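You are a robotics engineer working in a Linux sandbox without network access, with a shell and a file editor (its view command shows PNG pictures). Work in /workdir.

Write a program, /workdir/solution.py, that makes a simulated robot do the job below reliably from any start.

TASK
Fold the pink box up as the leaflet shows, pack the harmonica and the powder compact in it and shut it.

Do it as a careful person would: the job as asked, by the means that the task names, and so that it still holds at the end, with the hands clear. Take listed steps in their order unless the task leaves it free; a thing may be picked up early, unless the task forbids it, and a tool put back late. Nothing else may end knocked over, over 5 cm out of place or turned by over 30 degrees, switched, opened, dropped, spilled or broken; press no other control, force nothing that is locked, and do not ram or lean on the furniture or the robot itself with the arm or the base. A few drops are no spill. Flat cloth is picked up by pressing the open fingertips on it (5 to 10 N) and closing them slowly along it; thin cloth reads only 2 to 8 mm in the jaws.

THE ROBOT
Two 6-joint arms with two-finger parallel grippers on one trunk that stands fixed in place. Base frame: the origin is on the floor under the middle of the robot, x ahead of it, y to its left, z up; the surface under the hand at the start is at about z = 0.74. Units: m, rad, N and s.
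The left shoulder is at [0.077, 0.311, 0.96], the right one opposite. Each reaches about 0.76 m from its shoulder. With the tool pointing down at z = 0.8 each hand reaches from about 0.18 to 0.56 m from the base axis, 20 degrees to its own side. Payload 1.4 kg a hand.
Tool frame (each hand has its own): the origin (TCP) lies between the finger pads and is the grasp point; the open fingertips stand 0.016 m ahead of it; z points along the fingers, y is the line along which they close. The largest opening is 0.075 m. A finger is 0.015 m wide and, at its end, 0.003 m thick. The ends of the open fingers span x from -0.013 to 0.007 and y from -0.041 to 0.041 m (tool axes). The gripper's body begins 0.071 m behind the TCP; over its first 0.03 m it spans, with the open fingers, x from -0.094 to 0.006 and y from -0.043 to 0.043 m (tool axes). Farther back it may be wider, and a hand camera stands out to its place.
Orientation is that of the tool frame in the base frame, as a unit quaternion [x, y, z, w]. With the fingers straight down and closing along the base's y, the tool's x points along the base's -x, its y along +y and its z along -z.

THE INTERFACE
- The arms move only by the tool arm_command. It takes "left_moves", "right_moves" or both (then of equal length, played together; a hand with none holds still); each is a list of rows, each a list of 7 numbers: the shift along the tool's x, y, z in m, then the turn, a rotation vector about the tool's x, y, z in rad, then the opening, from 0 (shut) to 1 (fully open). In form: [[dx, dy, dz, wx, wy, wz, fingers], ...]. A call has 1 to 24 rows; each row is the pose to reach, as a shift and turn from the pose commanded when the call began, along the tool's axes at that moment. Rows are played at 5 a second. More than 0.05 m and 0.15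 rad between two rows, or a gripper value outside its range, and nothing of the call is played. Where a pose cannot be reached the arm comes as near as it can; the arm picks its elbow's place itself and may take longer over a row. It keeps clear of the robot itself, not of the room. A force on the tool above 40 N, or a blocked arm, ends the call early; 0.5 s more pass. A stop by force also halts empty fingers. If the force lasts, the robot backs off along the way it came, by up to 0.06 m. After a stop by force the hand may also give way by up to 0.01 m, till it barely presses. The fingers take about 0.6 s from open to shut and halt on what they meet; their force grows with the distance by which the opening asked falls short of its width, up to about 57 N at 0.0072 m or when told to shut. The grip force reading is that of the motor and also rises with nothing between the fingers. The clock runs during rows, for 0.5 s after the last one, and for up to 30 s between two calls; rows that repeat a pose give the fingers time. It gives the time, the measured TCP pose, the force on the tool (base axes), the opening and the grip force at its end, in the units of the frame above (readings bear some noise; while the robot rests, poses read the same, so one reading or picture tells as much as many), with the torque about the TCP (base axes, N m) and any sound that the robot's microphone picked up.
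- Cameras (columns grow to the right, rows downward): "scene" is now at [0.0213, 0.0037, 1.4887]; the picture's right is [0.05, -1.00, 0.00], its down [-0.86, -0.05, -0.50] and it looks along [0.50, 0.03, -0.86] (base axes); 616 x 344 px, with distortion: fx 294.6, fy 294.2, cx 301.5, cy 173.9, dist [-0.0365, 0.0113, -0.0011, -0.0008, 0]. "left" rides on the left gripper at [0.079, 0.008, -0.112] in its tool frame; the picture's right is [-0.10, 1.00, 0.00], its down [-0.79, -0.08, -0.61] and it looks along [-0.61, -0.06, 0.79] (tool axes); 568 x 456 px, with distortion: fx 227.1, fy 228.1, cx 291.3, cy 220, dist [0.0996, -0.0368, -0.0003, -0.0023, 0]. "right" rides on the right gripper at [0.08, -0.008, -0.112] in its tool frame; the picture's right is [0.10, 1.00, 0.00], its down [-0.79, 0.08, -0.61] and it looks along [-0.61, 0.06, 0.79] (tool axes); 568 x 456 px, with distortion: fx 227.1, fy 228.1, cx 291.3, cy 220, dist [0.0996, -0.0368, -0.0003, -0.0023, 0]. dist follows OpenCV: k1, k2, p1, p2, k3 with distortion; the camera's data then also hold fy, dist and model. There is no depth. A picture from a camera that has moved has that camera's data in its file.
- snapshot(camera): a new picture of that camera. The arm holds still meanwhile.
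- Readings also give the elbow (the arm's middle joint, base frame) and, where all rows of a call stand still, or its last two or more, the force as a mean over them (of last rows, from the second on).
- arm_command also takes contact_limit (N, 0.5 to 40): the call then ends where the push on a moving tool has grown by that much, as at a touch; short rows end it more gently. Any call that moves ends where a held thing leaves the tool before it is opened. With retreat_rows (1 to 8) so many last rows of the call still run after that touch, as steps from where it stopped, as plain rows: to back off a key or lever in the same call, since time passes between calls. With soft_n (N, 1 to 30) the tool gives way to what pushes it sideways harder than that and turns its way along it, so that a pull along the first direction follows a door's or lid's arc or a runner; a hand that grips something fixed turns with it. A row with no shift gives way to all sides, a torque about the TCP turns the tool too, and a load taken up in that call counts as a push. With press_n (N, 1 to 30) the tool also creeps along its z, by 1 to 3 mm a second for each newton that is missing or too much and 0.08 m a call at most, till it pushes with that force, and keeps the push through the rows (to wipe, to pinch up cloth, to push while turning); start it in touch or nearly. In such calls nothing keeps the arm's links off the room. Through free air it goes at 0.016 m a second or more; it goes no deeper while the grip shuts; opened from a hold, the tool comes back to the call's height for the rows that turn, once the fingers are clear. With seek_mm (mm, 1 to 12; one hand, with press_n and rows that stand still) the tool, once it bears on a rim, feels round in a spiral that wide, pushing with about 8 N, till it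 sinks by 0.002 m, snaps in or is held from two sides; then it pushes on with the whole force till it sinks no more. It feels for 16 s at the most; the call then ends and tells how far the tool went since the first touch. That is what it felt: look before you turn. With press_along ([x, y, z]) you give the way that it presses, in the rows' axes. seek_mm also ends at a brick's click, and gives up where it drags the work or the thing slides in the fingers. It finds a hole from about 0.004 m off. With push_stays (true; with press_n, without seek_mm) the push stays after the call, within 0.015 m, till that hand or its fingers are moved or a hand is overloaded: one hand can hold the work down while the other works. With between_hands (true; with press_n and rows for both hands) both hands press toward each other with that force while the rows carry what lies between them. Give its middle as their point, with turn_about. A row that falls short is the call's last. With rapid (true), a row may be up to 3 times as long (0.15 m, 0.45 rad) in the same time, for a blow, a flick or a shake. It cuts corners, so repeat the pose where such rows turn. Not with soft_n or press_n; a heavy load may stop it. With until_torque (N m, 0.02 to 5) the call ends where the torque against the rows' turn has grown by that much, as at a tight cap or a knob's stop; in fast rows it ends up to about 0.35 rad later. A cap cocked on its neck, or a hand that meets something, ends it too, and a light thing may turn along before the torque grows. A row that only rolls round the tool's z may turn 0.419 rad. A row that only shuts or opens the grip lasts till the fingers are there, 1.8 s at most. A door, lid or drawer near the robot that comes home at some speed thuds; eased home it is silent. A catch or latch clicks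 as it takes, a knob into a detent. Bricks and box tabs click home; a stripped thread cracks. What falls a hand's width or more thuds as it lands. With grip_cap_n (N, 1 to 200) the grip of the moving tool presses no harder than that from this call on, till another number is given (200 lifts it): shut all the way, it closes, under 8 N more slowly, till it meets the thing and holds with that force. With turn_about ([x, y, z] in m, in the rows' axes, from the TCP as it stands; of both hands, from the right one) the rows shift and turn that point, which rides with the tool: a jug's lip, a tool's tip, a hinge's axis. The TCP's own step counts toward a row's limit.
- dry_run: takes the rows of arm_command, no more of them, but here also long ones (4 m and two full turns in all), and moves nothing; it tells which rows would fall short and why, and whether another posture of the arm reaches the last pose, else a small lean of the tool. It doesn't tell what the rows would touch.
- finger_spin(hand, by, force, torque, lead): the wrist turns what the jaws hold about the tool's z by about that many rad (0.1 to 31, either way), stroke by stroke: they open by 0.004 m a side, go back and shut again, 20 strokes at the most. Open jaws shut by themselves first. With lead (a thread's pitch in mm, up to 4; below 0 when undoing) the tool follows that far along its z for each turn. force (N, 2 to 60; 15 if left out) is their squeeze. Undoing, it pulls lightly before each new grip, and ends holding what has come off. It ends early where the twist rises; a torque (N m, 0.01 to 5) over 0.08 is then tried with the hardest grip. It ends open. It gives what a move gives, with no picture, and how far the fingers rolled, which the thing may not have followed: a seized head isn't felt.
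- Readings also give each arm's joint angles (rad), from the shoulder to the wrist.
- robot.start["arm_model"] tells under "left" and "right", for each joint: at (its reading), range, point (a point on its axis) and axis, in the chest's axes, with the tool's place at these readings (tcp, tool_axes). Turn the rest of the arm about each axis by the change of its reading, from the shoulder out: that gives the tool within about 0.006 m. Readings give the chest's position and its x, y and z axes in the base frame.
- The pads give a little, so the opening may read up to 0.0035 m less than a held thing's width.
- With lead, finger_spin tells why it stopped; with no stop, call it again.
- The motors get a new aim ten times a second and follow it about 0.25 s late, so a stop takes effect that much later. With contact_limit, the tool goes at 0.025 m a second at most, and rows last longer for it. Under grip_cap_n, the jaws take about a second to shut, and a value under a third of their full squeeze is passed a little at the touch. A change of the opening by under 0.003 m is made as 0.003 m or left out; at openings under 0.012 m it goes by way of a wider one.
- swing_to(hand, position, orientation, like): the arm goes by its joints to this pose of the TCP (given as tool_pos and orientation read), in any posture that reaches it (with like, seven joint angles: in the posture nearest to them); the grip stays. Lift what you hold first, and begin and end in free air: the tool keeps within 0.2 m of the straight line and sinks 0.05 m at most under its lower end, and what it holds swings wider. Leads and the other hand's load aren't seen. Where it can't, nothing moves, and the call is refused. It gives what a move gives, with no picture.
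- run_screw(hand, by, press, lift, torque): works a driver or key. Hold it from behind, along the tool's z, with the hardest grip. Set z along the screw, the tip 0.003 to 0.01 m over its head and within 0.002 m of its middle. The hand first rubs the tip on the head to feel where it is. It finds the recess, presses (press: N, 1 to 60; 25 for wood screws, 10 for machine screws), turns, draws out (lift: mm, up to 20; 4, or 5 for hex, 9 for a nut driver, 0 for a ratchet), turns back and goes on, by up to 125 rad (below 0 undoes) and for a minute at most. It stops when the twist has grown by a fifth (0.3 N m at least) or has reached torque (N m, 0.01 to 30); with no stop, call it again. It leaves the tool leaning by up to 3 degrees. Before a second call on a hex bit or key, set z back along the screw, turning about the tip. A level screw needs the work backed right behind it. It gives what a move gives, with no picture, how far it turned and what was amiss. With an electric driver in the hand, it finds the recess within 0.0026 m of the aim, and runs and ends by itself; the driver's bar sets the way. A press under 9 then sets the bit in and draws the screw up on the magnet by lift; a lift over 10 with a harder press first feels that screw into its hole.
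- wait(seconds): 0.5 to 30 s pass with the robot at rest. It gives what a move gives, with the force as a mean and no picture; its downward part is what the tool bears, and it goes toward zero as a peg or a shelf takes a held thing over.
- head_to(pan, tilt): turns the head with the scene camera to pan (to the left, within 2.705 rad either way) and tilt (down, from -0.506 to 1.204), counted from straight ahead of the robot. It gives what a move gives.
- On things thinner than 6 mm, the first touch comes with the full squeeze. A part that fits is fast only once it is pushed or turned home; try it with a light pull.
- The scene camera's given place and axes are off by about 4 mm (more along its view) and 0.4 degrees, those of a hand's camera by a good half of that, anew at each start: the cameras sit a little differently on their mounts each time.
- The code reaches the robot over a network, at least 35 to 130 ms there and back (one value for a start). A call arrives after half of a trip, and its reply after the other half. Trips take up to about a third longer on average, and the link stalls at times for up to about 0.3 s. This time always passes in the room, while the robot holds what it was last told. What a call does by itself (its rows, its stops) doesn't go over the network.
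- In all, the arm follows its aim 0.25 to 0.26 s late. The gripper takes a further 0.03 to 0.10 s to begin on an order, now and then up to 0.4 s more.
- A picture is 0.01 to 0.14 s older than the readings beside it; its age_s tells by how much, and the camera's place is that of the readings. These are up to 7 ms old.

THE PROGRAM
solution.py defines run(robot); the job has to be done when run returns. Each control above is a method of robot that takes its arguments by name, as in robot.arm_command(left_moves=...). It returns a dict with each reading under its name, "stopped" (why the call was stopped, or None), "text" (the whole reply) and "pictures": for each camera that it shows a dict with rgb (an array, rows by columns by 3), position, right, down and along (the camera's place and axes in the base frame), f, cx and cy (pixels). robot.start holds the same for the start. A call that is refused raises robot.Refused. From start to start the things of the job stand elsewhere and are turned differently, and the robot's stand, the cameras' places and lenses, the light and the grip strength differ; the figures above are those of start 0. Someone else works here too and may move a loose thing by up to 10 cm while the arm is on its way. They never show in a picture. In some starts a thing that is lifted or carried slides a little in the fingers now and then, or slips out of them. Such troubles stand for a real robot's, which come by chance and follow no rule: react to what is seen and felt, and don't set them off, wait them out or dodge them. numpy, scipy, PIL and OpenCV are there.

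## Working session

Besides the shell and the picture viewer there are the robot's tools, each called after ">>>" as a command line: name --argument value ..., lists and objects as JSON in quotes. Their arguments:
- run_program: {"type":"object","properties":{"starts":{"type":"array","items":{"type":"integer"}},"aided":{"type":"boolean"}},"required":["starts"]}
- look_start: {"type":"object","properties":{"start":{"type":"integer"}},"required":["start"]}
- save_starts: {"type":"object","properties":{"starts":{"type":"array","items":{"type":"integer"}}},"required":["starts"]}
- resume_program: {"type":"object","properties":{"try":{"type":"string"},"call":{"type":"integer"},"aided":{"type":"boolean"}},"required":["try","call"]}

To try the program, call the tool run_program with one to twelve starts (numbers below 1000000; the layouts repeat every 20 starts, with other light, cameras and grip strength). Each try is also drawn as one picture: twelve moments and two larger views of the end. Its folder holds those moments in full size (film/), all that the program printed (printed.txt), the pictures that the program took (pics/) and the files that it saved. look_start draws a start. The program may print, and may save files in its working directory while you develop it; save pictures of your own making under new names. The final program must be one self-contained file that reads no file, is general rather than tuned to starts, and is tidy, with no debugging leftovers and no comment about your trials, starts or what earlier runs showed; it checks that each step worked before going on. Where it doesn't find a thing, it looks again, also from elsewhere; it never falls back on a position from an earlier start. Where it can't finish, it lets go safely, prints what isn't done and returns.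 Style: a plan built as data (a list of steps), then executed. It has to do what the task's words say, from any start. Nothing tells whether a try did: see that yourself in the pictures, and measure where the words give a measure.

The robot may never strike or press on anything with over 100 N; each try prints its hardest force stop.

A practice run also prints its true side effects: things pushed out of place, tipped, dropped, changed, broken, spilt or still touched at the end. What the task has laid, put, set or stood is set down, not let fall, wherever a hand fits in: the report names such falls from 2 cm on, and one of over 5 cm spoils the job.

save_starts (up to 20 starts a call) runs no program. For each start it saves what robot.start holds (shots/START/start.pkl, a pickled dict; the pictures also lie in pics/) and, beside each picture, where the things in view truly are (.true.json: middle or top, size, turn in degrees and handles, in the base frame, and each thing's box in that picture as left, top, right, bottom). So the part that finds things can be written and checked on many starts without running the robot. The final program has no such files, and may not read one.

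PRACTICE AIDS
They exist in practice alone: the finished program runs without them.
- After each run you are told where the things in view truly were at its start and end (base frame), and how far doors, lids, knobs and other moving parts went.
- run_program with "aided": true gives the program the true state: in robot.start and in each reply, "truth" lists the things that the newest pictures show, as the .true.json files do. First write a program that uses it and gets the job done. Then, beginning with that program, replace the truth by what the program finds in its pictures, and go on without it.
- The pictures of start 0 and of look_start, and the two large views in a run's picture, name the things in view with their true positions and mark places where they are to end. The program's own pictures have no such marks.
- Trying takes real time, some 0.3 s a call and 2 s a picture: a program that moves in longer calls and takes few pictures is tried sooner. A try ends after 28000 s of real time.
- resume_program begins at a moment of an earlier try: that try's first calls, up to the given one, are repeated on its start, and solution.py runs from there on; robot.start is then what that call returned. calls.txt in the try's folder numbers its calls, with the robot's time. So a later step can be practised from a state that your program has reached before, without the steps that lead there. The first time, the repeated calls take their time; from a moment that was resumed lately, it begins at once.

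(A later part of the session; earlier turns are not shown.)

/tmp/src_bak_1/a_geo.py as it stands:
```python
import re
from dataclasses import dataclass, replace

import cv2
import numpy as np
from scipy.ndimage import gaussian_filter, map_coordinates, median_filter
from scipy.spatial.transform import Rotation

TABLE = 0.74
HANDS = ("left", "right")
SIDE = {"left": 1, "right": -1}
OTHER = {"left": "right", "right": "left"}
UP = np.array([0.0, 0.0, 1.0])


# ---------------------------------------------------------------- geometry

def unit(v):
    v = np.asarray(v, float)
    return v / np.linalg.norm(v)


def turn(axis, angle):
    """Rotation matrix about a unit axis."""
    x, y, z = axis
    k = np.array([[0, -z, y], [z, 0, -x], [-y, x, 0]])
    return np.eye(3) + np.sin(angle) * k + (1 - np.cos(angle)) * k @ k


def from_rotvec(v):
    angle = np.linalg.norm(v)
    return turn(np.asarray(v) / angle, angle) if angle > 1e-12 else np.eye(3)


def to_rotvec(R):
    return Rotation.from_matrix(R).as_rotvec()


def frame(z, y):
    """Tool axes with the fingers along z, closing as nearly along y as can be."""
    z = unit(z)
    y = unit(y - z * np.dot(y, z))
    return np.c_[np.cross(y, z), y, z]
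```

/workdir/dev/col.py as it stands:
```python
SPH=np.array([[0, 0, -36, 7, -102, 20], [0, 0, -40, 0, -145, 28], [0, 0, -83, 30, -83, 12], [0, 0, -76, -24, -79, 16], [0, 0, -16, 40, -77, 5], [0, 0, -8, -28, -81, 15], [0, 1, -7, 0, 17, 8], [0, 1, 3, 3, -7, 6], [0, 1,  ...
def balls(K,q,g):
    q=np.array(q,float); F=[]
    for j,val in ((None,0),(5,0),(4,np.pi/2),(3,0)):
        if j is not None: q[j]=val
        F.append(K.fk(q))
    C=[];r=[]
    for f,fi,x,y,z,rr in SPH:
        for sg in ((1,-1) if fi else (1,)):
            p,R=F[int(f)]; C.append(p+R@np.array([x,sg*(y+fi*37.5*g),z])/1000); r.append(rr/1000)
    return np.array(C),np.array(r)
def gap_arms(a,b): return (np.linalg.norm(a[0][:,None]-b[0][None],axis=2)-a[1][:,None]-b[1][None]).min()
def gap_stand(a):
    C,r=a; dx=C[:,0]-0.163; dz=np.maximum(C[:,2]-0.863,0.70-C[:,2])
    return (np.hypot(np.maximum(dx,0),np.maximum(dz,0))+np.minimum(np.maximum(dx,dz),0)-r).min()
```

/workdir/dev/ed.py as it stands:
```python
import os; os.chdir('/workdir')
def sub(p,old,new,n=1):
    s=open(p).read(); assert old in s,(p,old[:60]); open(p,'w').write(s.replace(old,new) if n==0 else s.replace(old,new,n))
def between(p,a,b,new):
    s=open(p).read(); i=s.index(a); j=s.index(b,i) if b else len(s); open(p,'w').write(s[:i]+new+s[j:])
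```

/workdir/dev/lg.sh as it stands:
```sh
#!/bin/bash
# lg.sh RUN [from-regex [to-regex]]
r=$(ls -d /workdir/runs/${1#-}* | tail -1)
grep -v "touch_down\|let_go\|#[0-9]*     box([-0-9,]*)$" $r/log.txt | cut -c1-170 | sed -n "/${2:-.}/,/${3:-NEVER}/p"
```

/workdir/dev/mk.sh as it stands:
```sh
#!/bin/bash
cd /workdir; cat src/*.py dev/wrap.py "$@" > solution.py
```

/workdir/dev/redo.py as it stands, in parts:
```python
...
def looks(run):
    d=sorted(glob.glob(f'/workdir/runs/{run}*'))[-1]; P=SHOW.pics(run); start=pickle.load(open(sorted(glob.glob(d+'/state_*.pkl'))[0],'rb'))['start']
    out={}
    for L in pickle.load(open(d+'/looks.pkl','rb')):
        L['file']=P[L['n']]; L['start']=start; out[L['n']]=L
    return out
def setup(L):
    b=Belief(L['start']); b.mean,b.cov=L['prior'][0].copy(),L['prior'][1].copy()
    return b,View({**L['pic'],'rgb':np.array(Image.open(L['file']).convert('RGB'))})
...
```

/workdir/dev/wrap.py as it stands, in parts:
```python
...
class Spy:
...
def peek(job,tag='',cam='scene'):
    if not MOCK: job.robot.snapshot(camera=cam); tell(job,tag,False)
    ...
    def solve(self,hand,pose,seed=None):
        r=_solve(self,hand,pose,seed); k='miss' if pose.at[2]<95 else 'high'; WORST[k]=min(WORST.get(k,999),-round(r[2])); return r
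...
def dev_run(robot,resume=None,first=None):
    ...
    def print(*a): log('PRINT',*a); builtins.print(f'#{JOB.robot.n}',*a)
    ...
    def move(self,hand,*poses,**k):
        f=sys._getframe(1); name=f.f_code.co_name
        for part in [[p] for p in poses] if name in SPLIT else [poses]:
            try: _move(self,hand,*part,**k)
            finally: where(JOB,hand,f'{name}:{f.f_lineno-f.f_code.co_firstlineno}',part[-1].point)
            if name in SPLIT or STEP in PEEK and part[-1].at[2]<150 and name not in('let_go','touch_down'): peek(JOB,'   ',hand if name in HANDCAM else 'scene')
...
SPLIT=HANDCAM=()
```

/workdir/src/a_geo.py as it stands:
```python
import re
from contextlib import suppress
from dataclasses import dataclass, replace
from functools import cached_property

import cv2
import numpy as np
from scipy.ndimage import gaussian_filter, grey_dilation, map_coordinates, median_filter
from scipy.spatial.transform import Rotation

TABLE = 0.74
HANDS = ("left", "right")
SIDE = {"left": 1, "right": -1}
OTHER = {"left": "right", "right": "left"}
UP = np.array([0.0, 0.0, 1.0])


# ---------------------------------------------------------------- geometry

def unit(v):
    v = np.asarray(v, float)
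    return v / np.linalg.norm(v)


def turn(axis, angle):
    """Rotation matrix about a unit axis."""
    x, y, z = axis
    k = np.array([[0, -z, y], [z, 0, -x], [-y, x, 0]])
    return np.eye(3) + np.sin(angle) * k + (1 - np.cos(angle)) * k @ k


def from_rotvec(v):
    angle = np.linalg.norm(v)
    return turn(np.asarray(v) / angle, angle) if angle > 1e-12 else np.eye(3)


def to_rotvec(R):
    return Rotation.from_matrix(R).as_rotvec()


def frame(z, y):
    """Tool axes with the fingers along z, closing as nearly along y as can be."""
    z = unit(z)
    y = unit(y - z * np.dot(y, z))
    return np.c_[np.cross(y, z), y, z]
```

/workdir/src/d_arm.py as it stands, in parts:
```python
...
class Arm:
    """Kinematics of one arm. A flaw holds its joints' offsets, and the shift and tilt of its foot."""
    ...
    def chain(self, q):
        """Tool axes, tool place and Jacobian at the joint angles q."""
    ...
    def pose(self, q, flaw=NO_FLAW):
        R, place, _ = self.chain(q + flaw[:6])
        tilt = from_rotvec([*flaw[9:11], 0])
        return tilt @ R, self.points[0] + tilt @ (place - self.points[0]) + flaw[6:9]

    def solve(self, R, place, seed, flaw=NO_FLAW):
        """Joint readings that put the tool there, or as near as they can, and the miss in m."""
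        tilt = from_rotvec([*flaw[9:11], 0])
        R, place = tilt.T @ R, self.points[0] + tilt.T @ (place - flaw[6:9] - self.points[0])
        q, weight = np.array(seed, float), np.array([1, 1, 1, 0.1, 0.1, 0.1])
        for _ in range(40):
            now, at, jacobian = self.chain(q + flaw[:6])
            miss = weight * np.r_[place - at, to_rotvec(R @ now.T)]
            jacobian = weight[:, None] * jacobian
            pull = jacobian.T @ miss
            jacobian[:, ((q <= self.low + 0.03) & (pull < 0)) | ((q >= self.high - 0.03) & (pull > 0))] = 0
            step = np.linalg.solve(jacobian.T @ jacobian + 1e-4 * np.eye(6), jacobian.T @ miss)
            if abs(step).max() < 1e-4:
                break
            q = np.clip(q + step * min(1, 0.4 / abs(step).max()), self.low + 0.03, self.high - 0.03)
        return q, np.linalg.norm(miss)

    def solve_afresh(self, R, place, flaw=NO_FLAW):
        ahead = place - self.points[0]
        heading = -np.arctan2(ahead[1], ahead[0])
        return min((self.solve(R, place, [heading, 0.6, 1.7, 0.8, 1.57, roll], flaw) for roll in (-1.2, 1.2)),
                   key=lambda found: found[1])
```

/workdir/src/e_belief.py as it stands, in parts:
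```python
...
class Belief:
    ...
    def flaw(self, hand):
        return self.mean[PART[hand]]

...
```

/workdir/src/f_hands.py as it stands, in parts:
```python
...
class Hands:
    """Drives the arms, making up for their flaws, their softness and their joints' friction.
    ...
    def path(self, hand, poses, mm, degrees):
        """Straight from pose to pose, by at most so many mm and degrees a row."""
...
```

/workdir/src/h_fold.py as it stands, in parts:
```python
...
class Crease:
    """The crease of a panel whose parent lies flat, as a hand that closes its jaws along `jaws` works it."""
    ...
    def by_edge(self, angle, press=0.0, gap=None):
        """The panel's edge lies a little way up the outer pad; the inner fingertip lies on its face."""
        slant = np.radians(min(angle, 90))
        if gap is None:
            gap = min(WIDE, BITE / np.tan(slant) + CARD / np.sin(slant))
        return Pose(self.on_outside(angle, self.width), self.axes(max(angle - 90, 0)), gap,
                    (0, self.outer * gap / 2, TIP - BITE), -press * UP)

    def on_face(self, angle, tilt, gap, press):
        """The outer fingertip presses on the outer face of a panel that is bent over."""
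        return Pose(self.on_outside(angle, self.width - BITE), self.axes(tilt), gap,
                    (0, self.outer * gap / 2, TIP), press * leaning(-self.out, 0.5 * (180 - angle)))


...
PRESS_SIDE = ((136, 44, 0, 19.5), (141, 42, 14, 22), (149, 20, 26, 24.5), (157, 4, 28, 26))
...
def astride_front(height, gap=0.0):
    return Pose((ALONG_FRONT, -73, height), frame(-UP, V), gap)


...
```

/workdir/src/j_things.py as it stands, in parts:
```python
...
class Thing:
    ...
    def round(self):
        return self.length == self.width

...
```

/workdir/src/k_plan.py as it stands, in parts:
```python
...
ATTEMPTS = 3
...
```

```bash
cd /workdir; sed -n '/^def roll_in/,/^# ------.*the lid/p' runs/081_start12/solution.py; dev/lg.sh 081_start12 '== 13' '== 15' | cut -c1-130 | sed -n '10,34p'; echo; dev/lg.sh 083_start22 '#224' '== 15' | cut -c1-140 | head -30
```

```text
def roll_in(job, hand):
    """Pushes the front wall upright, rolls the inner wall in over the ears and squeezes it home."""
    start = on_inner_wall(38, 2, 18, 19, 45, 50, 0, 0)
    job.hands.move(hand, start.shifted((0, -55, 45)), start.shifted((0, -35, 0)), start.shifted((0, -8, 0)), mm=14)
    for row in ROLL:
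        pose = on_inner_wall(*row)
        job.hands.move(hand, pose, mm=8)
        if row is ROLL[7]:
            job.hands.move(OTHER[hand], side_grip(job, 88.7, 0, 16))
    home = Pose((ALONG_FRONT, -73, 9), pose.axes, 0)
    job.hands.move(hand, pose.but(push=(0, 0, 0)), home.but(gap=8), home, mm=4, rest=3)
    if not 6 < job.hands.gap(hand) < 12:
        raise Trouble("the inner wall does not go home")
    for name, angle in (("front", 90), ("rim", 85), ("inner", 95)):
        job.expect(name, angle, 0.5)


def seat_tabs(job, hand):
    """Presses on the front wall's rim, till the inner wall's two tabs have clicked into the floor."""
    for along in (-10, 40, -40):
        rim = Pose((along, -71.5, 63), frame(leaning(V, 10), U), 0)
        job.hands.travel(hand, rim.shifted(70 * UP))
        job.check(hand)
        touch_down(job, hand, rim.but(push=-8 * UP))
        job.hands.move(hand, rim.but(push=-22 * UP), rest=1)
        job.hands.move(hand, rim, rim.shifted(70 * UP))
        if job.hands.clicks >= 2:
            return
    raise Trouble("the tabs do not click home")


# ---------------------------------------------------------------- the lid
#217 roll_in:6 r at [-38 -54  46] off [ 0  1 -1] F [-3 -5  8] gap 23.6 g3
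#218 roll_in:8 l at [81 30 36] off [-1  0 -6] F [ 2 -8 10] gap 1.9 g55
#219 roll_in:6 r at [-38 -50  36] off [0 0 1] F [-2 -3  6] gap 24.5 g3
#220 roll_in:6 r at [-38 -46  23] off [0 1 1] F [-3 -3  6] gap 29.1 g3
#221 roll_in:6 r at [-38 -43  12] off [0 2 2] F [-4 -4  6] gap 32.9 g4
#222 roll_in:10 r at [-38 -74  13] off [ 0 -1  4] F [1 1 1] gap 8.4 g55
== 14 press the tabs home @222 t=385.6
#230 r(56, 63) box(362,-5,23) err[-3.5  1.6  0.2] rim=70/85 inner=109/95 front=90/90 fe-=90/86 fe+=90/86 s-=89/90
#233 seat_tabs:7 r at [-11 -73  62] off [-1 -2 -1] F [ 1  0 21] gap 0.0 g39
#234 seat_tabs:8 r at [-11 -70 134] off [-1  1  1] F [-2  0 -2] gap 0.0 g38
#236 r(53, 55) box(362,-5,23) err[-1.6 -0.2 -0.2] rim=70/85 inner=108/95
#239 seat_tabs:7 r at [ 38 -72  62] off [-2 -1 -1] F [-2  1 22] gap 0.0 g39
#240 seat_tabs:8 r at [ 38 -70 132] off [-2  2 -1] F [-1  0 -2] gap 0.0 g39
#242 r(78, 78) box(362,-5,23) err[4.  3.6 0.2] rim=70/85 inner=108/95
#245 seat_tabs:7 r at [-43 -73  62] off [-3 -2 -1] F [ 2 -1 21] gap 0.0 g39
#246 seat_tabs:8 r at [-41 -72 136] off [-1  0  3] F [ 4  0 -1] gap 0.0 g39
PRINT Trouble while trying to press the tabs home: the tabs do not click home
#248 s(281, 315) box(362,-5,23) err[ 0.1  0.  -0.2]
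#250 r(77, 75) box(362,-5,23) err[2.9 3.9 0. ] rim=70/85 inner=108/95
#253 seat_tabs:7 r at [-11 -72  63] off [-1  0  0] F [ 0  0 21] gap 0.0 g39
#254 seat_tabs:8 r at [ -9 -70 135] off [1 1 2] F [-1  0 -2] gap 0.0 g39
#256 r(73, 75) box(362,-5,23) err[ 2.5  2.  -0.1] rim=70/85 inner=108/95
#259 seat_tabs:7 r at [ 39 -73  62] off [-1 -2 -1] F [ 0  0 21] gap 0.0 g39
#260 seat_tabs:8 r at [ 38 -71 133] off [-2  0  0] F [-1  0 -2] gap 0.0 g38
#262 r(77, 76) box(362,-5,23) err[2.6 3.1 0. ] rim=70/85 inner=108/95

  #224 swing_to right [ 0. -0.  0.]
#224 bear_down:7 r at [-40 -78   6] off [0 0 0] o [0 0 0] F [0 1 0] gap 26.5 g0
PRINT Trouble while trying to roll the inner wall in: the right arm was stopped: stopped in row 4 (right hand): the force on the tool passed
#231 s(248, 290) box(358,52,13) err[-3.1 -4.8 -0.4]
#233 hold_side:4 l at [84 30 81] off [ 1  0 -1] o [0 0 0] F [0 0 3] gap 69.9 g0
#234 l(78, 92) box(358,52,13) err[ -2.  -10.6  -0.4] fe+=90/87 rim=78/88 inner=101/92 front=90/90 s-=89/90 fe-=90/86
#235 hold_side:6 l at [84 31 42] off [1 1 0] o [0 0 0] F [0 1 3] gap 69.9 g0
#236 hold_side:7 l at [84 30 41] off [ 0  0 -1] o [0 0 0] F [2 0 1] gap 2.1 g55
#237 hold_side:10 l at [79 33 38] off [-2  3 -4] o [1 0 0] F [ 4 -4 12] gap 2.1 g55
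#238 roll_in:3 r at [ -38 -146   60] off [0 2 3] o [1 0 0] F [ 3 -1  0] gap 50.6 g0
#239 roll_in:6 r at [ -39 -122   72] off [-1  4  2] o [1 0 0] F [ 5 -2 -2] gap 50.6 g0
#240 roll_in:6 r at [ -39 -100   83] off [-1  5  2] o [1 0 0] F [ 4 -2 -2] gap 50.6 g0
#241 roll_in:6 r at [-40 -78  84] off [-2  5  0] o [1 1 0] F [ 4 -1 -1] gap 44.4 g0
#242 roll_in:6 r at [-44 -62  70] off [ -6   4 -10] o [-1  0  1] F [-1 -1  2] gap 35.4 g0
  #243 ! heard: click, click
#243 roll_in:6 r at [-45 -63  64] off [ -7  -2 -11] o [-2  1  0] F [-3 -2  7] gap 29.7 g1
#244 roll_in:6 r at [-44 -63  64] off [-6 -7 -3] o [-2  1  0] F [-1 -5  8] gap 23.9 g1
#245 roll_in:6 r at [-45 -62  62] off [-7 -7  4] o [ 0  2 -1] F [-2 -9 15] gap 23.7 g0
#246 roll_in:6 r at [-44 -61  62] off [-6 -7 14] o [ 0  2 -1] F [ 0 -8 16] gap 23.5 g0
#247 roll_in:8 l at [81 35 37] off [-1  5 -5] o [1 0 0] F [-3  0 16] gap 2.1 g55
#248 roll_in:6 r at [-44 -60  61] off [ -6 -10  26] o [-1  1  0] F [-3 -8 17] gap 25.8 g0
#249 roll_in:6 r at [-44 -60  60] off [ -6 -13  39] o [-2  2  0] F [-2 -8 24] gap 30.4 g0
#250 roll_in:6 r at [-43 -59  59] off [ -5 -15  49] o [-2  2  0] F [ 0 -8 27] gap 30.4 g0
#251 roll_in:10 r at [-42 -67  60] off [-4  6 48] o [2 1 0] F [-1 -1 21] gap 0.0 g42
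PRINT Trouble while trying to roll the inner wall in: the inner wall does not lie against the front wall
PRINT GAVE UP 13
#258 final box(358,52,13)
```

```bash
cd /workdir; dev/lg.sh 083_start21 '== 5' '== 7' | cut -c1-135 | grep -v evidence | grep -E 'pin|STOP|==|swing|press_flat|pry_up:1[1-3]' | head -40; echo; dev/lg.sh 083_start21 '== 10' | cut -c1-150 | head -30
```

```text
== 5 fold the near side up @51 t=68.5
#81 pinch_up:5 l at [-38  42  50] off [5 2 3] o [ 0 -1 -1] F [-4  5  9] gap 2.0 g54
#82 press_flat:13 l at [-38  41  32] off [12  1 -2] o [ 0 -2 -1] F [-4 -2 18] gap 2.4 g54
#83 press_flat:13 l at [-37  41  29] off [10  1 -3] o [ 0 -2 -1] F [-5  1 18] gap 15.0 g7
#84 press_flat:13 l at [-33  40  25] off [ 9  0 -2] o [ 0 -2  0] F [-4 -1 20] gap 26.9 g6
#85 press_flat:13 l at [-35  41  23] off [5 1 2] o [ 0 -1 -1] F [-3 -1 25] gap 26.4 g3
#86 press_flat:15 l at [-98  40  45] off [0 0 0] o [0 0 0] F [ 1 -5 -2] gap 29.1 g0
#87 press_flat:16 l at [-68  41 100] off [ 1  1 -1] o [0 0 0] F [ 0  4 -2] gap 74.7 g0
== 6 fold the far side up @88 t=130.4
  #108 STOP stopped in row 5 (right hand): the force on the tool passed its limit at 40 N (the readings are from after the stop); the c
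  #109 swing_to left [ 1.  1. -0.]
#109 pinch_up:5 l at [118  44  28] off [0 0 0] o [0 0 0] F [ 1 -2 -1] gap 35.0 g0
#140 pinch_up:5 l at [40 45 45] off [-3  0 -1] o [0 1 0] F [ 0 -1  8] gap 2.5 g16
#141 press_flat:13 l at [39 44 27] off [-10  -1  -8] o [0 3 0] F [ 6  1 18] gap 3.7 g22
#142 press_flat:13 l at [39 44 25] off [-8 -1 -6] o [0 2 0] F [ 5  1 18] gap 15.2 g7
#143 press_flat:13 l at [38 44 23] off [-5 -1 -4] o [0 0 0] F [ 5  1 19] gap 24.9 g6
#144 press_flat:13 l at [38 46 20] off [-2  1 -1] o [ 1 -1  0] F [ 2  1 24] gap 28.5 g3
#145 press_flat:15 l at [98 45 45] off [0 0 0] o [0 0 0] F [-3  5  1] gap 28.1 g0
#146 press_flat:16 l at [ 68  45 100] off [-1  0 -1] o [0 0 0] F [-5  8 -1] gap 74.7 g0
== 7 lift the inner wall's edge @147 t=225.3

== 10 fold the near back ear in @193 t=310.8
#202 flatten_ear:11 l at [-116  119   80] off [-1 -1 -1] o [0 0 0] F [0 0 3] gap 0.0 g42
#203 l(97, 156) box(355,-8,26) err[-1.9 -4.7 -0.4] inner=23/27
  #204 ! left hand out of reach, approached as far as the arm can: row 4 (row 4: the arm would meet the robot's body; short by 0.003 m and 0.0 rad)
  #205 swing_to left [-0. -0.  0.]
#205 flatten_ear:13 l at [-88 118  48] off [0 0 0] o [0 0 0] F [-1  1  1] gap 0.0 g42
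PRINT Trouble while trying to fold the near back ear in: the left arm was stopped: a pose is out of reach
  #207 ! left hand out of reach, approached as far as the arm can: row 1 (row 1: the arm would meet the robot's body; short by 0.028 m and 0.017 rad)
  REFUSED swing_to it found no way there; nothing moved
PRINT Trouble while trying to fold the near back ear in: the left arm was stopped: a pose is out of reach
PRINT GAVE UP 10
#214 final box(370,-9,25)
```

```bash
cd /workdir; dev/lg.sh 083_start29 '== 5' '== 6' | cut -c1-150 | tail -n +3 | head -44; echo; dev/lg.sh 083_start29 '== 12' '#232' | cut -c1-150
```

```text
#63 l(138, 173) box(370,22,18) err[ 5.2 -5.4 -0.7]
#66 pry_up:9 l at [-73  41   4] off [-4  1  1] o [0 2 0] F [ 0 -1 30] gap 65.8 g16
#67 pry_up:14 l at [-74  40   4] off [-1  0  1] o [0 0 0] F [-2  3 28] gap 64.0 g14
#68 pry_up:16 l at [-78  40   7] off [-5  0  4] o [0 2 0] F [ 0  1 14] gap 74.0 g0
#69 pry_up:17 l at [-69  39  14] off [ 1 -1 -1] o [0 0 0] F [ 3 -5 -2] gap 74.5 g0
#72 pry_up:9 l at [-73  41   4] off [-3  1  1] o [0 2 0] F [-1  2 28] gap 68.8 g16
#73 pry_up:14 l at [-73  40   4] off [0 0 1] o [0 0 0] F [-2  3 28] gap 65.3 g13
#74 pry_up:16 l at [-77  40   6] off [-4  0  3] o [0 1 0] F [-2  1 14] gap 74.2 g0
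#75 pry_up:17 l at [-69  39  14] off [ 1 -1 -1] o [0 0 0] F [ 3 -4 -1] gap 74.7 g0
#76 pry_up:20 l at [-69  39  47] off [ 1 -1 -1] o [0 0 0] F [ 2 -2 -1] gap 74.7 g0
#77 l(123, 194) box(368,22,18) err[ 4.8 -6.4 -0.6] s-=15/15
#81 pinch_up:5 l at [-42  42  51] off [3 1 6] o [ 0 -1 -1] F [-1  1  9] gap 2.0 g60
#82 press_flat:13 l at [-44  41  36] off [7 0 3] o [ 0 -2 -1] F [-7  0 20] gap 2.5 g60
#82 press_flat:13 l at [-49  41  40] off [7 0 3] o [ 0 -2 -1] F [-7  0 20] gap 2.5 g60
PRINT Trouble while trying to fold the near side up: a pose is out of the left arm's reach
#89 s(392, 454) box(371,22,17) err[ 5.5 -5.  -0. ]
#94 fold_lying:3 l at [-68  40  99] off [ 1  0 -2] o [0 0 0] F [-2  4  1] gap 74.7 g0
#95 l(93, 229) box(371,22,17) err[ 5.2 -5.4  0. ] s-=71/87 be-=-1/-17 fe-=0/-17
    evidence 0.61
== 6 fold the far side up @95 t=144.4

== 12 fold the front wall up @197 t=332.2
#205 hold_side:4 l at [82 29 80] off [-1 -1 -2] o [0 0 0] F [1 0 1] gap 70.5 g0
#206 l(99, 163) box(367,24,17) err[ 4.4 -4.5 -0.6] s-=72/76
#207 hold_side:6 l at [82 32 41] off [-1  2 -1] o [0 0 0] F [ 2 -1  1] gap 70.5 g0
#208 hold_side:7 l at [83 32 40] off [-1  2 -2] o [0 0 0] F [-2  2  1] gap 2.0 g60
#209 hold_side:10 l at [79 35 38] off [-2  5 -4] o [1 0 1] F [ 2 -2 15] gap 2.0 g60
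#211 raise_front:13 r at [ -38 -209   52] off [0 1 0] o [0 0 0] F [1 1 1] gap 40.0 g0
#212 r(145, 192) box(365,22,17) err[ 4.2 -0.3  0. ] s+=90/90 s-=72/76
#215 raise_front:16 r at [ -38 -170   45] off [ 0  1 -2] o [0 0 0] F [ 2 -1 -2] gap 2.0 g60
#216 raise_front:17 r at [-39 -90 104] off [-1 -7 -6] o [-2  1  0] F [-6 -5 -3] gap 2.0 g60
#217 raise_front:19 r at [ -39 -166  113] off [-1  0  0] o [0 0 0] F [-1  1 -1] gap 36.0 g0
== 13 roll the inner wall in @217 t=371.2
#218 roll_in:3 r at [ -38 -149   57] off [ 0 -1  0] o [0 0 0] F [ 4 -2 -2] gap 50.0 g0
#219 roll_in:6 r at [ -38 -126   72] off [0 0 2] o [0 0 0] F [ 4 -2 -2] gap 50.0 g0
#220 roll_in:6 r at [ -38 -103   81] off [0 2 1] o [0 0 0] F [ 4 -3 -2] gap 49.8 g0
#221 roll_in:6 r at [-38 -81  84] off [0 1 0] o [0 0 0] F [ 2 -2 -2] gap 43.7 g0
#222 roll_in:6 r at [-38 -69  77] off [ 0 -3 -3] o [0 0 0] F [ 2 -6  5] gap 35.5 g0
#223 roll_in:6 r at [-39 -66  74] off [-1 -5 -1] o [0 0 0] F [ 0 -7  9] gap 29.7 g0
#224 roll_in:6 r at [-38 -65  72] off [ 0 -9  5] o [-1  0 -1] F [-2 -6 11] gap 24.0 g0
#225 roll_in:6 r at [-39 -64  71] off [-1 -9 14] o [-1  0 -1] F [-1 -9 15] gap 23.8 g0
#226 roll_in:6 r at [-38 -63  70] off [ 0 -8 23] o [ 0  0 -1] F [-2 -9 19] gap 23.5 g0
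#227 roll_in:8 l at [82 32 38] off [-1  2 -4] o [1 0 0] F [-3 -1 16] gap 2.0 g60
#228 roll_in:6 r at [-38 -62  69] off [  0 -11  34] o [-1  0  0] F [-2 -8 22] gap 26.0 g0
#229 roll_in:6 r at [-38 -60  68] off [  0 -13  46] o [-1  0  0] F [-2 -9 26] gap 28.3 g0
#230 roll_in:6 r at [-38 -60  66] off [  0 -15  56] o [-2  0  0] F [-1 -8 30] gap 30.5 g0
#231 roll_in:10 r at [-37 -65  67] off [ 1  8 55] o [3 0 0] F [-2 -1 22] gap 0.0 g46
PRINT Trouble while trying to roll the inner wall in: the inner wall does not lie against the front wall
#238 s(231, 423) box(365,22,17) err[ 5.8 -5.  -0.3]
#240 hold_side:4 l at [83 29 81] off [ 0 -1 -1] o [0 0 0] F [0 0 2] gap 70.0 g0
#241 l(79, 163) box(365,22,17) err[ 5.4 -7.4 -0.4] s+=88/90 front=51/-0 inner=22/24 rim=20/-0 s-=72/76
#242 hold_side:6 l at [84 30 40] off [ 0  0 -2] o [0 0 0] F [1 0 2] gap 70.0 g0
#243 hold_side:7 l at [83 31 38] off [-1  1 -4] o [0 0 0] F [0 0 1] gap 2.0 g60
#244 hold_side:10 l at [79 33 37] off [-2  3 -5] o [1 0 0] F [ 3  0 14] gap 2.0 g60
#245 roll_in:3 r at [ -40 -148   56] off [-2  0 -2] o [0 0 0] F [ 5 -3 -3] gap 50.0 g0
#246 roll_in:6 r at [ -40 -122   72] off [-2  4  2] o [1 0 0] F [ 2 -1 -2] gap 50.0 g0
#247 roll_in:6 r at [ -41 -101   82] off [-3  4  2] o [1 0 0] F [-2  1 -1] gap 50.0 g0
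#248 roll_in:6 r at [-41 -78  86] off [-3  5  2] o [1 0 0] F [ 1 -1  0] gap 43.7 g0
#249 roll_in:6 r at [-42 -57  80] off [-4  9 -1] o [2 0 1] F [-3 -1  4] gap 35.7 g1
#250 roll_in:6 r at [-41 -55  74] off [-3  6 -1] o [1 0 1] F [ 4 -3  8] gap 30.0 g2
#251 roll_in:6 r at [-41 -55  73] off [-3  1  6] o [1 0 0] F [-1 -5  9] gap 25.0 g2
#252 roll_in:6 r at [-41 -53  72] off [-3  1 14] o [2 1 0] F [ 0 -7 14] gap 22.0 g1
#253 roll_in:6 r at [-41 -52  70] off [-3  3 23] o [ 2  1 -1] F [-1 -8 20] gap 21.7 g0
#254 roll_in:8 l at [82 34 37] off [-1  4 -5] o [1 0 1] F [-4  4 17] gap 2.0 g61
#255 roll_in:6 r at [-40 -51  68] off [-2 -1 34] o [ 1  1 -1] F [-1 -7 22] gap 24.5 g0
#256 roll_in:6 r at [-41 -50  67] off [-3 -3 46] o [1 1 0] F [-4 -8 25] gap 30.2 g0
#257 roll_in:6 r at [-41 -50  66] off [-3 -6 56] o [1 1 0] F [ 0 -7 29] gap 32.8 g0
#258 roll_in:10 r at [-38 -58  66] off [ 0 15 54] o [4 0 0] F [-1  1 22] gap 0.0 g44
PRINT Trouble while trying to roll the inner wall in: the inner wall does not lie against the front wall
PRINT GAVE UP 13
#265 final box(364,22,17)
```

```bash
cd /workdir; for s in 21 24; do echo "-- $s"; grep -E "touch_down:[0-9]+ r |box\(|^==" runs/083_start$s/log.txt | sed -n '/== 4/,/== 8/p' | cut -c1-110 | awk '/touch_down:2/{next} {print}' | head -34; done; sed -n 104,110p runs/083_start21/calls.txt | cut -c1-220
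```

```text
-- 21
== 4 slide the blank into reach @38 t=49.1
#41 s(458, 441) box(393,-14,14) err[-0.3 -1.5 -0.1]
#45 touch_down:4 r at [ -40 -120    4] off [0 0 1] o [0 0 0] F [1 0 2] gap 0.0 g37
#51 s(385, 355) box(371,-9,25) err[-0.8 -1.7 -0.6]
== 5 fold the near side up @51 t=68.5
#60 touch_down:4 r at [ -10 -171    2] off [ 0 -1 -1] o [-1  0  0] F [ 0 -1 22] gap 0.0 g38
#63 l(172, 209) box(371,-9,25) err[-2.1 -1.9 -0.7]
#77 l(168, 193) box(368,-10,25) err[-2.8 -1.9 -0. ] s-=13/13
#88 l(120, 203) box(371,-9,25) err[-2.5 -1.8 -0.8] s-=86/87 be-=-16/-17 fe-=-15/-16
== 6 fold the far side up @88 t=130.4
#91 l(237, 241) box(371,-9,25) err[-0.1 -0.9 -1. ]
#105 l(175, 196) box(371,-8,24) err[-0.  -1.4 -0.1] s+=12/12
#116 s(322, 131) box(363,-12,27) err[-0.6 -1.3 -0.4]
#119 touch_down:4 r at [  -9 -171    2] off [ 1 -1 -1] o [-1  0  0] F [-1 -1 23] gap 0.0 g0
#122 l(183, 210) box(363,-12,27) err[-0.4 -1.7 -0.6]
#136 l(143, 176) box(364,-12,27) err[-1.8 -1.1 -0.9] s+=16/14
#147 l(172, 180) box(362,-13,27) err[-0.7 -1.2 -0.3] s+=87/87 be+=-16/-16 fe+=-15/-16
== 7 lift the inner wall's edge @147 t=225.3
#156 r(179, 213) box(362,-13,27) err[-1.5  1.5 -0.2]
#158 touch_down:4 r at [ -21 -132    2] off [-1 -3 -1] o [-1  0  0] F [ 1  1 24] gap 74.7 g0
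#164 touch_down:4 r at [ -21 -131    1] off [-1 -1 -2] o [-1  0  0] F [-2  2 23] gap 74.5 g0
== 8 fold the far front ear in @169 t=262.2
-- 24
== 4 slide the blank into reach @35 t=45.4
#38 s(487, 519) box(399,114,19) err[ 1.5 -2.5 -0.1]
#42 touch_down:4 r at [ -42 -121    3] off [-2 -1  0] o [-1  0  0] F [ 2  2 13] gap 0.0 g40
#49 s(484, 508) box(372,52,15) err[ 0.9 -3.  -0.6]
== 5 fold the near side up @49 t=67.1
#58 touch_down:4 r at [ -12 -171    1] off [-2 -1 -2] o [-1  0  0] F [ 0  1 21] gap 0.0 g40
#61 l(166, 169) box(372,52,15) err[-0.4 -4.9 -0.6]
#75 l(156, 194) box(370,52,15) err[-0.5 -4.7 -0.2] s-=13/14
#86 l(115, 206) box(374,52,14) err[-0.5 -4.4  0.2] s-=86/87 be-=-15/-17 fe-=-15/-17
== 6 fold the far side up @86 t=128.8
#89 l(199, 204) box(374,52,14) err[ 0.2 -2.  -0.1]
#103 l(153, 178) box(375,53,14) err[ 0.5 -2.3 -0.2] s+=14/13
#114 s(389, 455) box(365,50,17) err[ 1.4 -2.6 -0.4]
#117 touch_down:4 r at [ -11 -172    2] off [-1 -2 -1] o [-1  0  0] F [ 2  1 21] gap 0.0 g0
#120 l(135, 166) box(365,50,17) err[-1.1 -3.  -0.5] s+=22/16
#134 l(121, 164) box(366,51,16) err[-0.7 -2.9  0.1] s+=23/15
#145 l(111, 165) box(361,50,18) err[ 0.2 -1.9 -0.6] s+=85/87 be+=-10/-17 fe+=-9/-17
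== 7 lift the inner wall's edge @145 t=229.5
#154 r(173, 206) box(361,50,18) err[ 0.6 -2.5 -0.4] fe+=-9/-16
#156 touch_down:4 r at [ -22 -131    2] off [-2 -1 -1] o [-2  0  0] F [ 2  2 25] gap 74.9 g0
#162 touch_down:4 r at [ -21 -133    2] off [-1 -4 -1] o [-2  0  0] F [ 3  2 23] gap 74.5 g0
#169 s(309, 391) box(359,50,17) err[ 0.6 -3.8 -0. ] be+=-9/-14
#172 r(90, 183) box(359,50,17) err[-0.6 -0.7  0. ] inner=15/-0 fe+=-9/-15
#174 touch_down:4 r at [ -25 -132    2] off [-5 -3 -1] o [-2  1  0] F [-1  1 25] gap 74.9 g0
#180 touch_down:4 r at [ -21 -132    2] off [-1 -3 -1] o [-2  0  0] F [-3  2 24] gap 74.5 g0
== 8 fold the far front ear in @185 t=295.1
104 155.4 s arm_command
105 155.4 s snapshot
106 156.7 s arm_command
107 158.8 s arm_command
108 160.3 s arm_command
109 161.0 s swing_to
110 163.6 s arm_command
```

```bash
cd /workdir/dev; cat > /tmp/t2.py <<'E'
import sys; sys.path.insert(0,'/workdir/dev')
from redo import *
L=looks('083_start29')[77]; b,view=setup(L); b.mean=L['mean']
class R: start=L['start']
H=Hands(R,b); c=Crease('side-',40,U); np.set_printoptions(precision=2)
a=b.arms['left']; print(a.low,a.high,b.flaw('left'))
q=H.solve('left',c.by_edge(15))[0]
for p in [c.by_edge(x) for x in(30,65,90,110,132)]+[c.on_face(*r) for r in PRESS_SIDE]:
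    q,load,m=H.solve('left',p,q); print(q,round(m,1),H.solve('left',p)[0],round(H.solve('left',p)[2],1))
E
python3 /tmp/t2.py; grep -n "#8[12]" ../runs/083_start29/log.txt | cut -c1-150
```

```text
[-2.58 -1.54  0.03 -1.54  0.03 -2.06] [3.02 2.06 3.05 1.54 3.11 2.06] [-0.01 -0.   -0.   -0.08 -0.04  0.04 -0.01  0.    0.    0.    0.  ]
[ 0.99  0.7   1.76  0.77  1.61 -0.31] 0.0 [ 0.99  0.7   1.76  0.77  1.61 -0.31] 0.0
[ 0.96  0.66  1.71  0.86  1.61 -0.35] 0.0 [ 0.96  0.66  1.71  0.86  1.61 -0.35] 0.0
[ 0.91  0.67  1.66  0.89  1.61 -0.4 ] 0.0 [ 0.91  0.67  1.66  0.89  1.61 -0.4 ] 0.0
[ 0.74  0.87  1.37  1.17  1.31 -0.6 ] 0.0 [ 0.74  0.87  1.37  1.17  1.31 -0.6 ] 0.0
[ 0.6   1.16  0.99  1.51  1.05 -0.81] 7.0 [ 0.6   1.16  0.99  1.51  1.05 -0.81] 7.0
[ 0.59  1.17  0.99  1.51  1.03 -0.83] 9.6 [ 0.59  1.17  0.99  1.51  1.03 -0.83] 9.6
[ 0.59  1.19  0.96  1.51  1.06 -0.83] 37.8 [ 0.59  1.19  0.95  1.51  1.06 -0.83] 8.1
[ 0.67  0.99  1.24  1.2   1.32 -0.67] 0.0 [ 0.67  0.99  1.24  1.2   1.32 -0.67] 0.0
[ 0.76  0.83  1.49  0.93  1.55 -0.55] 0.0 [ 0.76  0.83  1.49  0.93  1.55 -0.55] 0.0
73:#81 pinch_up:5 l at [-42  42  51] off [3 1 6] o [ 0 -1 -1] F [-1  1  9] gap 2.0 g60
74:#82 press_flat:13 l at [-44  41  36] off [7 0 3] o [ 0 -2 -1] F [-7  0 20] gap 2.5 g60
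75:#82 press_flat:13 l at [-49  41  40] off [7 0 3] o [ 0 -2 -1] F [-7  0 20] gap 2.5 g60
```

```bash
cd /workdir; cat > /tmp/e.py <<'E'
exec(open('/workdir/dev/ed.py').read())
between('src/d_arm.py',"        for _ in range(40):","        return q, np.linalg.norm(miss)",'''        for _ in range(60):
            now, at, jacobian = self.chain(q + flaw[:6])
            miss = weight * np.r_[place - at, to_rotvec(R @ now.T)]
            damping = np.sqrt(1e-5 + 0.06 * np.linalg.norm(miss)) * np.eye(6)
            step = lsq_linear(np.vstack([weight[:, None] * jacobian, damping]), np.r_[miss, np.zeros(6)],
                              (self.low + 0.03 - q, self.high - 0.03 - q), method="bvls").x
            if abs(step).max() < 2e-4:
                break
            q = q + step
''')
sub('src/a_geo.py',"from scipy.spatial","from scipy.optimize import lsq_linear\nfrom scipy.spatial")
E
cp src/d_arm.py /tmp/d_old.py; python3 /tmp/e.py; cd dev; cat > /tmp/t3.py <<'E'
import sys,time; sys.path.insert(0,'/workdir/dev')
from redo import *
from scipy.optimize import least_squares
L=looks('083_start29')[77]; D=dict(G); exec(open('/tmp/d_old.py').read(),D)
new,old=Arm(L['start'],'left'),D['Arm'](L['start'],'left'); rng=np.random.default_rng(0); out=[]; T=[0,0]
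for i in range(200):
    p=np.array([rng.uniform(.22,.66),rng.uniform(-.15,.3),rng.uniform(.75,.9)]); R=frame(-UP+rng.normal(0,.35,3)*(1,1,0),V)@turn(UP,rng.uniform(-1.5,1.5)); r=[]
    for k,a in enumerate((new,old)): t=time.time(); q,m=a.solve_afresh(R,p); T[k]+=time.time()-t; r.append((q,m*1000))
    f=lambda q:np.r_[new.pose(q)[1]-p,.1*to_rotvec(R@new.pose(q)[0].T)]
    ref=min(np.linalg.norm(least_squares(f,np.clip(q,new.low+.0301,new.high-.0301),bounds=(new.low+.03,new.high-.03)).fun) for q,_ in r)*1000
    out.append((r[0][1]-ref,r[1][1]-ref,ref))
out=np.array(out); k=out[:,2]<30; print(k.sum(),np.sort(out[k,0])[-6:],np.sort(out[k,1])[-6:],np.sort(out[~k,0])[-4:],T)
E
OMP_NUM_THREADS=1 python3 /tmp/t3.py; python3 /tmp/t2.py | tail -5
```

```text
144 [0. 0. 0. 0. 0. 0.] [ 6.6  8.1  8.7  8.9  9.5 45.6] [0. 0. 0. 0.] [0.7607424259185791, 1.2039086818695068]
[ 0.6   1.16  0.99  1.51  1.05 -0.81] 7.0 [ 0.6   1.16  0.99  1.51  1.05 -0.81] 7.0
[ 0.59  1.17  0.99  1.51  1.03 -0.83] 9.6 [ 0.59  1.17  0.99  1.51  1.03 -0.83] 9.6
[ 0.59  1.19  0.95  1.51  1.06 -0.83] 8.1 [ 0.59  1.19  0.96  1.51  1.06 -0.83] 8.1
[ 0.67  0.99  1.24  1.2   1.32 -0.67] 0.0 [ 0.67  0.99  1.24  1.2   1.32 -0.67] 0.0
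[ 0.76  0.83  1.49  0.93  1.55 -0.55] 0.0 [ 0.76  0.83  1.49  0.93  1.55 -0.55] 0.0
```

```bash
cd /workdir; cat > dev/x1.py <<'E'
LAST=13; ATTEMPTS=1; HANDCAM=SPLIT=('bear_down',)
def bear_down(job,hand):
    H=job.hands; peek(job,'pinched',hand)
    here=H.pose(hand).at[2]
    H.move(hand,astride_front(here),rest=2,grip_cap_n=12)
    H.move(hand,astride_front(here),rest=2,grip_cap_n=7)
    H.move(hand,astride_front(here-5),mm=2,rest=1)
    H.move(hand,astride_front(here-5),rest=2,grip_cap_n=4)
    H.move(hand,astride_front(here-10),mm=2,rest=1)
    H.move(hand,astride_front(here-10,13),rest=2)
    H.move(hand,astride_front(here-10,30),rest=2,grip_cap_n=200)
    H.move(hand,astride_front(85,44))
def run(robot): dev_run(robot,('083_start20',205))
E
dev/mk.sh dev/x1.py
```

```text
(no output)
```

>>> resume_program --try "083_start20" --call 205 --aided true

```text
start 20: the program ran to its end; ended at 413 s after 41 calls; force stops 0; side effects: none; picture: runs/084_start20/film.png
truly, at the start (base frame, m): pink box middle [0.389, -0.023, 0.741], turned 36.0 degrees; harmonica middle [0.61, 0.224, 0.749], turned -73.0 degrees; pink box inside top [0.388, -0.022, 0.743], turned 36.0 degrees; powder compact middle [0.628, -0.155, 0.748], turned -79.0 degrees; pink box left front ear middle [0.36, -0.171, 0.741], turned to -0.0 degrees (shut 90.0, open 0.0); pink box left side middle [0.299, -0.089, 0.741], turned to 0.0 degrees (shut 90.0, open 0.0); cedar ring middle [0.385, 0.505, 0.79], turned -81.0 degrees; folded orange t-shirt middle [0.386, 0.51, 0.771], turned -89.0 degrees; folded red t-shirt middle [0.385, 0.502, 0.75], turned -91.0 degrees; pink box left back ear middle [0.239, -0.006, 0.741], turned to 0.0 degrees (shut 90.0,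 open 0.0); pink box front wall middle [0.452, -0.109, 0.741], turned to -0.0 degrees (shut 90.0, open 0.0); pink box wall top middle [0.471, -0.135, 0.741], turned to -0.0 degrees (shut 90.0, open 0.0); pink box inner wall middle [0.49, -0.162, 0.741], turned to -0.0 degrees (shut 90.0, open 0.0); pink box back wall middle [0.327, 0.063, 0.741], turned to -0.0 degrees (shut 90.0, open 0.0); cedar block middle [0.345, -0.435, 0.779], turned -73.0 degrees; folded grey shorts middle [0.386, -0.432, 0.763], turned -89.0 degrees
truly, at the end (base frame, m): pink box middle [0.363, 0.024, 0.741], turned 19.0 degrees; harmonica middle [0.61, 0.224, 0.749], turned -73.0 degrees; pink box inside top [0.362, 0.025, 0.743], turned 19.0 degrees; powder compact middle [0.628, -0.155, 0.748], turned -79.0 degrees; cedar block middle [0.345, -0.435, 0.779], turned -73.0 degrees; brush middle [0.42, -0.435, 0.784], turned -88.0 degrees; folded grey shorts middle [0.386, -0.432, 0.763], turned -89.0 degrees; pink box lid flap middle [0.265, 0.311, 0.742], turned to 0.1 degrees (shut 90.0, open 0.0); cedar ring middle [0.385, 0.505, 0.79], turned -81.0 degrees; folded black shorts middle [0.373, -0.442, 0.747], turned -91.0 degrees; folded orange t-shirt middle [0.386, 0.51, 0.771], turned -89.0 degrees; pink box right lid wing middle [0.389, 0.255, 0.742], turned to 0.3 degrees (shut 90.0, open 0.0); pink box lid middle [0.296, 0.22, 0.742], turned to -0.1 degrees (shut 90.0, open 0.0); folded red t-shirt middle [0.385, 0.502, 0.75], turned -91.0 degrees; pink box left lid wing middle [0.201, 0.191, 0.742], turned to 0.1 degrees (shut 90.0, open 0.0); pink box back wall middle [0.328, 0.124, 0.742], turned to 0.1 degrees (shut 90.0, open 0.0)
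truly, parts that move: pink box left front ear turns from 90 (shut) to 0 (open) degrees: -0 at the start, -33.1 to 162 on the way, 89.6 at the end; pink box left side turns from 90 (shut) to 0 (open) degrees: 0 at the start, 0 to 150.7 on the way, 88.8 at the end; pink box left back ear turns from 90 (shut) to 0 (open) degrees: 0 at the start, -33.3 to 172.1 on the way, 91 at the end; pink box front wall turns from 90 (shut) to 0 (open) degrees: -0 at the start, -1.2 to 90.5 on the way, 89.7 at the end; pink box wall top turns from 90 (shut) to 0 (open) degrees: -0 at the start, -0.6 to 97.5 on the way, 76.6 at the end; pink box inner wall turns from 90 (shut) to 0 (open) degrees: -0 at the start, -0 to 110.2 on the way, 102.5 at the end; pink box back wall turns from 90 (shut) to 0 (open) degrees: -0 at the start, -0.9 to 0.4 on the way, 0.1 at the end; pink box lid flap turns from 90 (shut) to 0 (open) degrees: 0 at the start, 0 to 0.2 on the way, 0.1 at the end
#239 reached the end 239
```

```bash
cd /workdir; dev/lg.sh - 'roll_in:8' | cut -c1-140
```

```text
#218 roll_in:8 l at [82 28 38] off [ 0 -2 -4] o [ 1 -2  0] F [-3 -4 12] gap 2.0 g57
#219 roll_in:6 r at [-41 -52  38] off [-3 -2  3] o [-1  0  0] F [-5 -5  7] gap 25.6 g2
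#220 roll_in:6 r at [-39 -48  26] off [-1 -1  4] o [0 1 0] F [-3 -4  7] gap 28.1 g3
#221 roll_in:6 r at [-38 -45  18] off [ 0 -1  8] o [0 0 0] F [ 0 -4  8] gap 31.6 g2
#222 roll_in:10 r at [-39 -75  18] off [-1 -2  6] o [0 0 0] F [3 0 2] gap 8.4 g57
#223 pinched box(363,23,19) fe-=90 inner=110 front=90 rim=70 s-=89 fe+=90
#224 bear_down:3 r at [-38 -75  20] off [ 0 -2  1] o [0 0 0] F [ 0  0 -2] gap 9.0 g15
#226 bear_down:4 r at [-38 -75  20] off [ 0 -2  1] o [0 0 0] F [ 0  0 -2] gap 9.2 g7
#228 bear_down:5 r at [-38 -74  19] off [ 0 -1  5] o [0 0 0] F [1 0 4] gap 9.2 g7
#230 bear_down:6 r at [-38 -74  19] off [ 0 -1  5] o [0 0 0] F [0 0 5] gap 9.2 g7
#232 bear_down:7 r at [-39 -75  18] off [-1 -2  9] o [0 0 0] F [2 1 7] gap 9.2 g7
#233     box(363,23,19) inner=107 rim=73
#234 bear_down:8 r at [-39 -75  18] off [-1 -2 10] o [0 0 0] F [0 0 0] gap 13.2 g0
#235     box(363,23,19) inner=104 rim=75
#236 bear_down:9 r at [-39 -75  18] off [-1 -2 10] o [0 0 0] F [-2 -1  0] gap 30.2 g0
#238 bear_down:10 r at [-38 -77  85] off [ 0 -4  0] o [0 0 0] F [ 0  1 -2] gap 44.2 g0
== end @239 t=399.9
PRINT reached the end 239
#246 final box(363,24,19)
```

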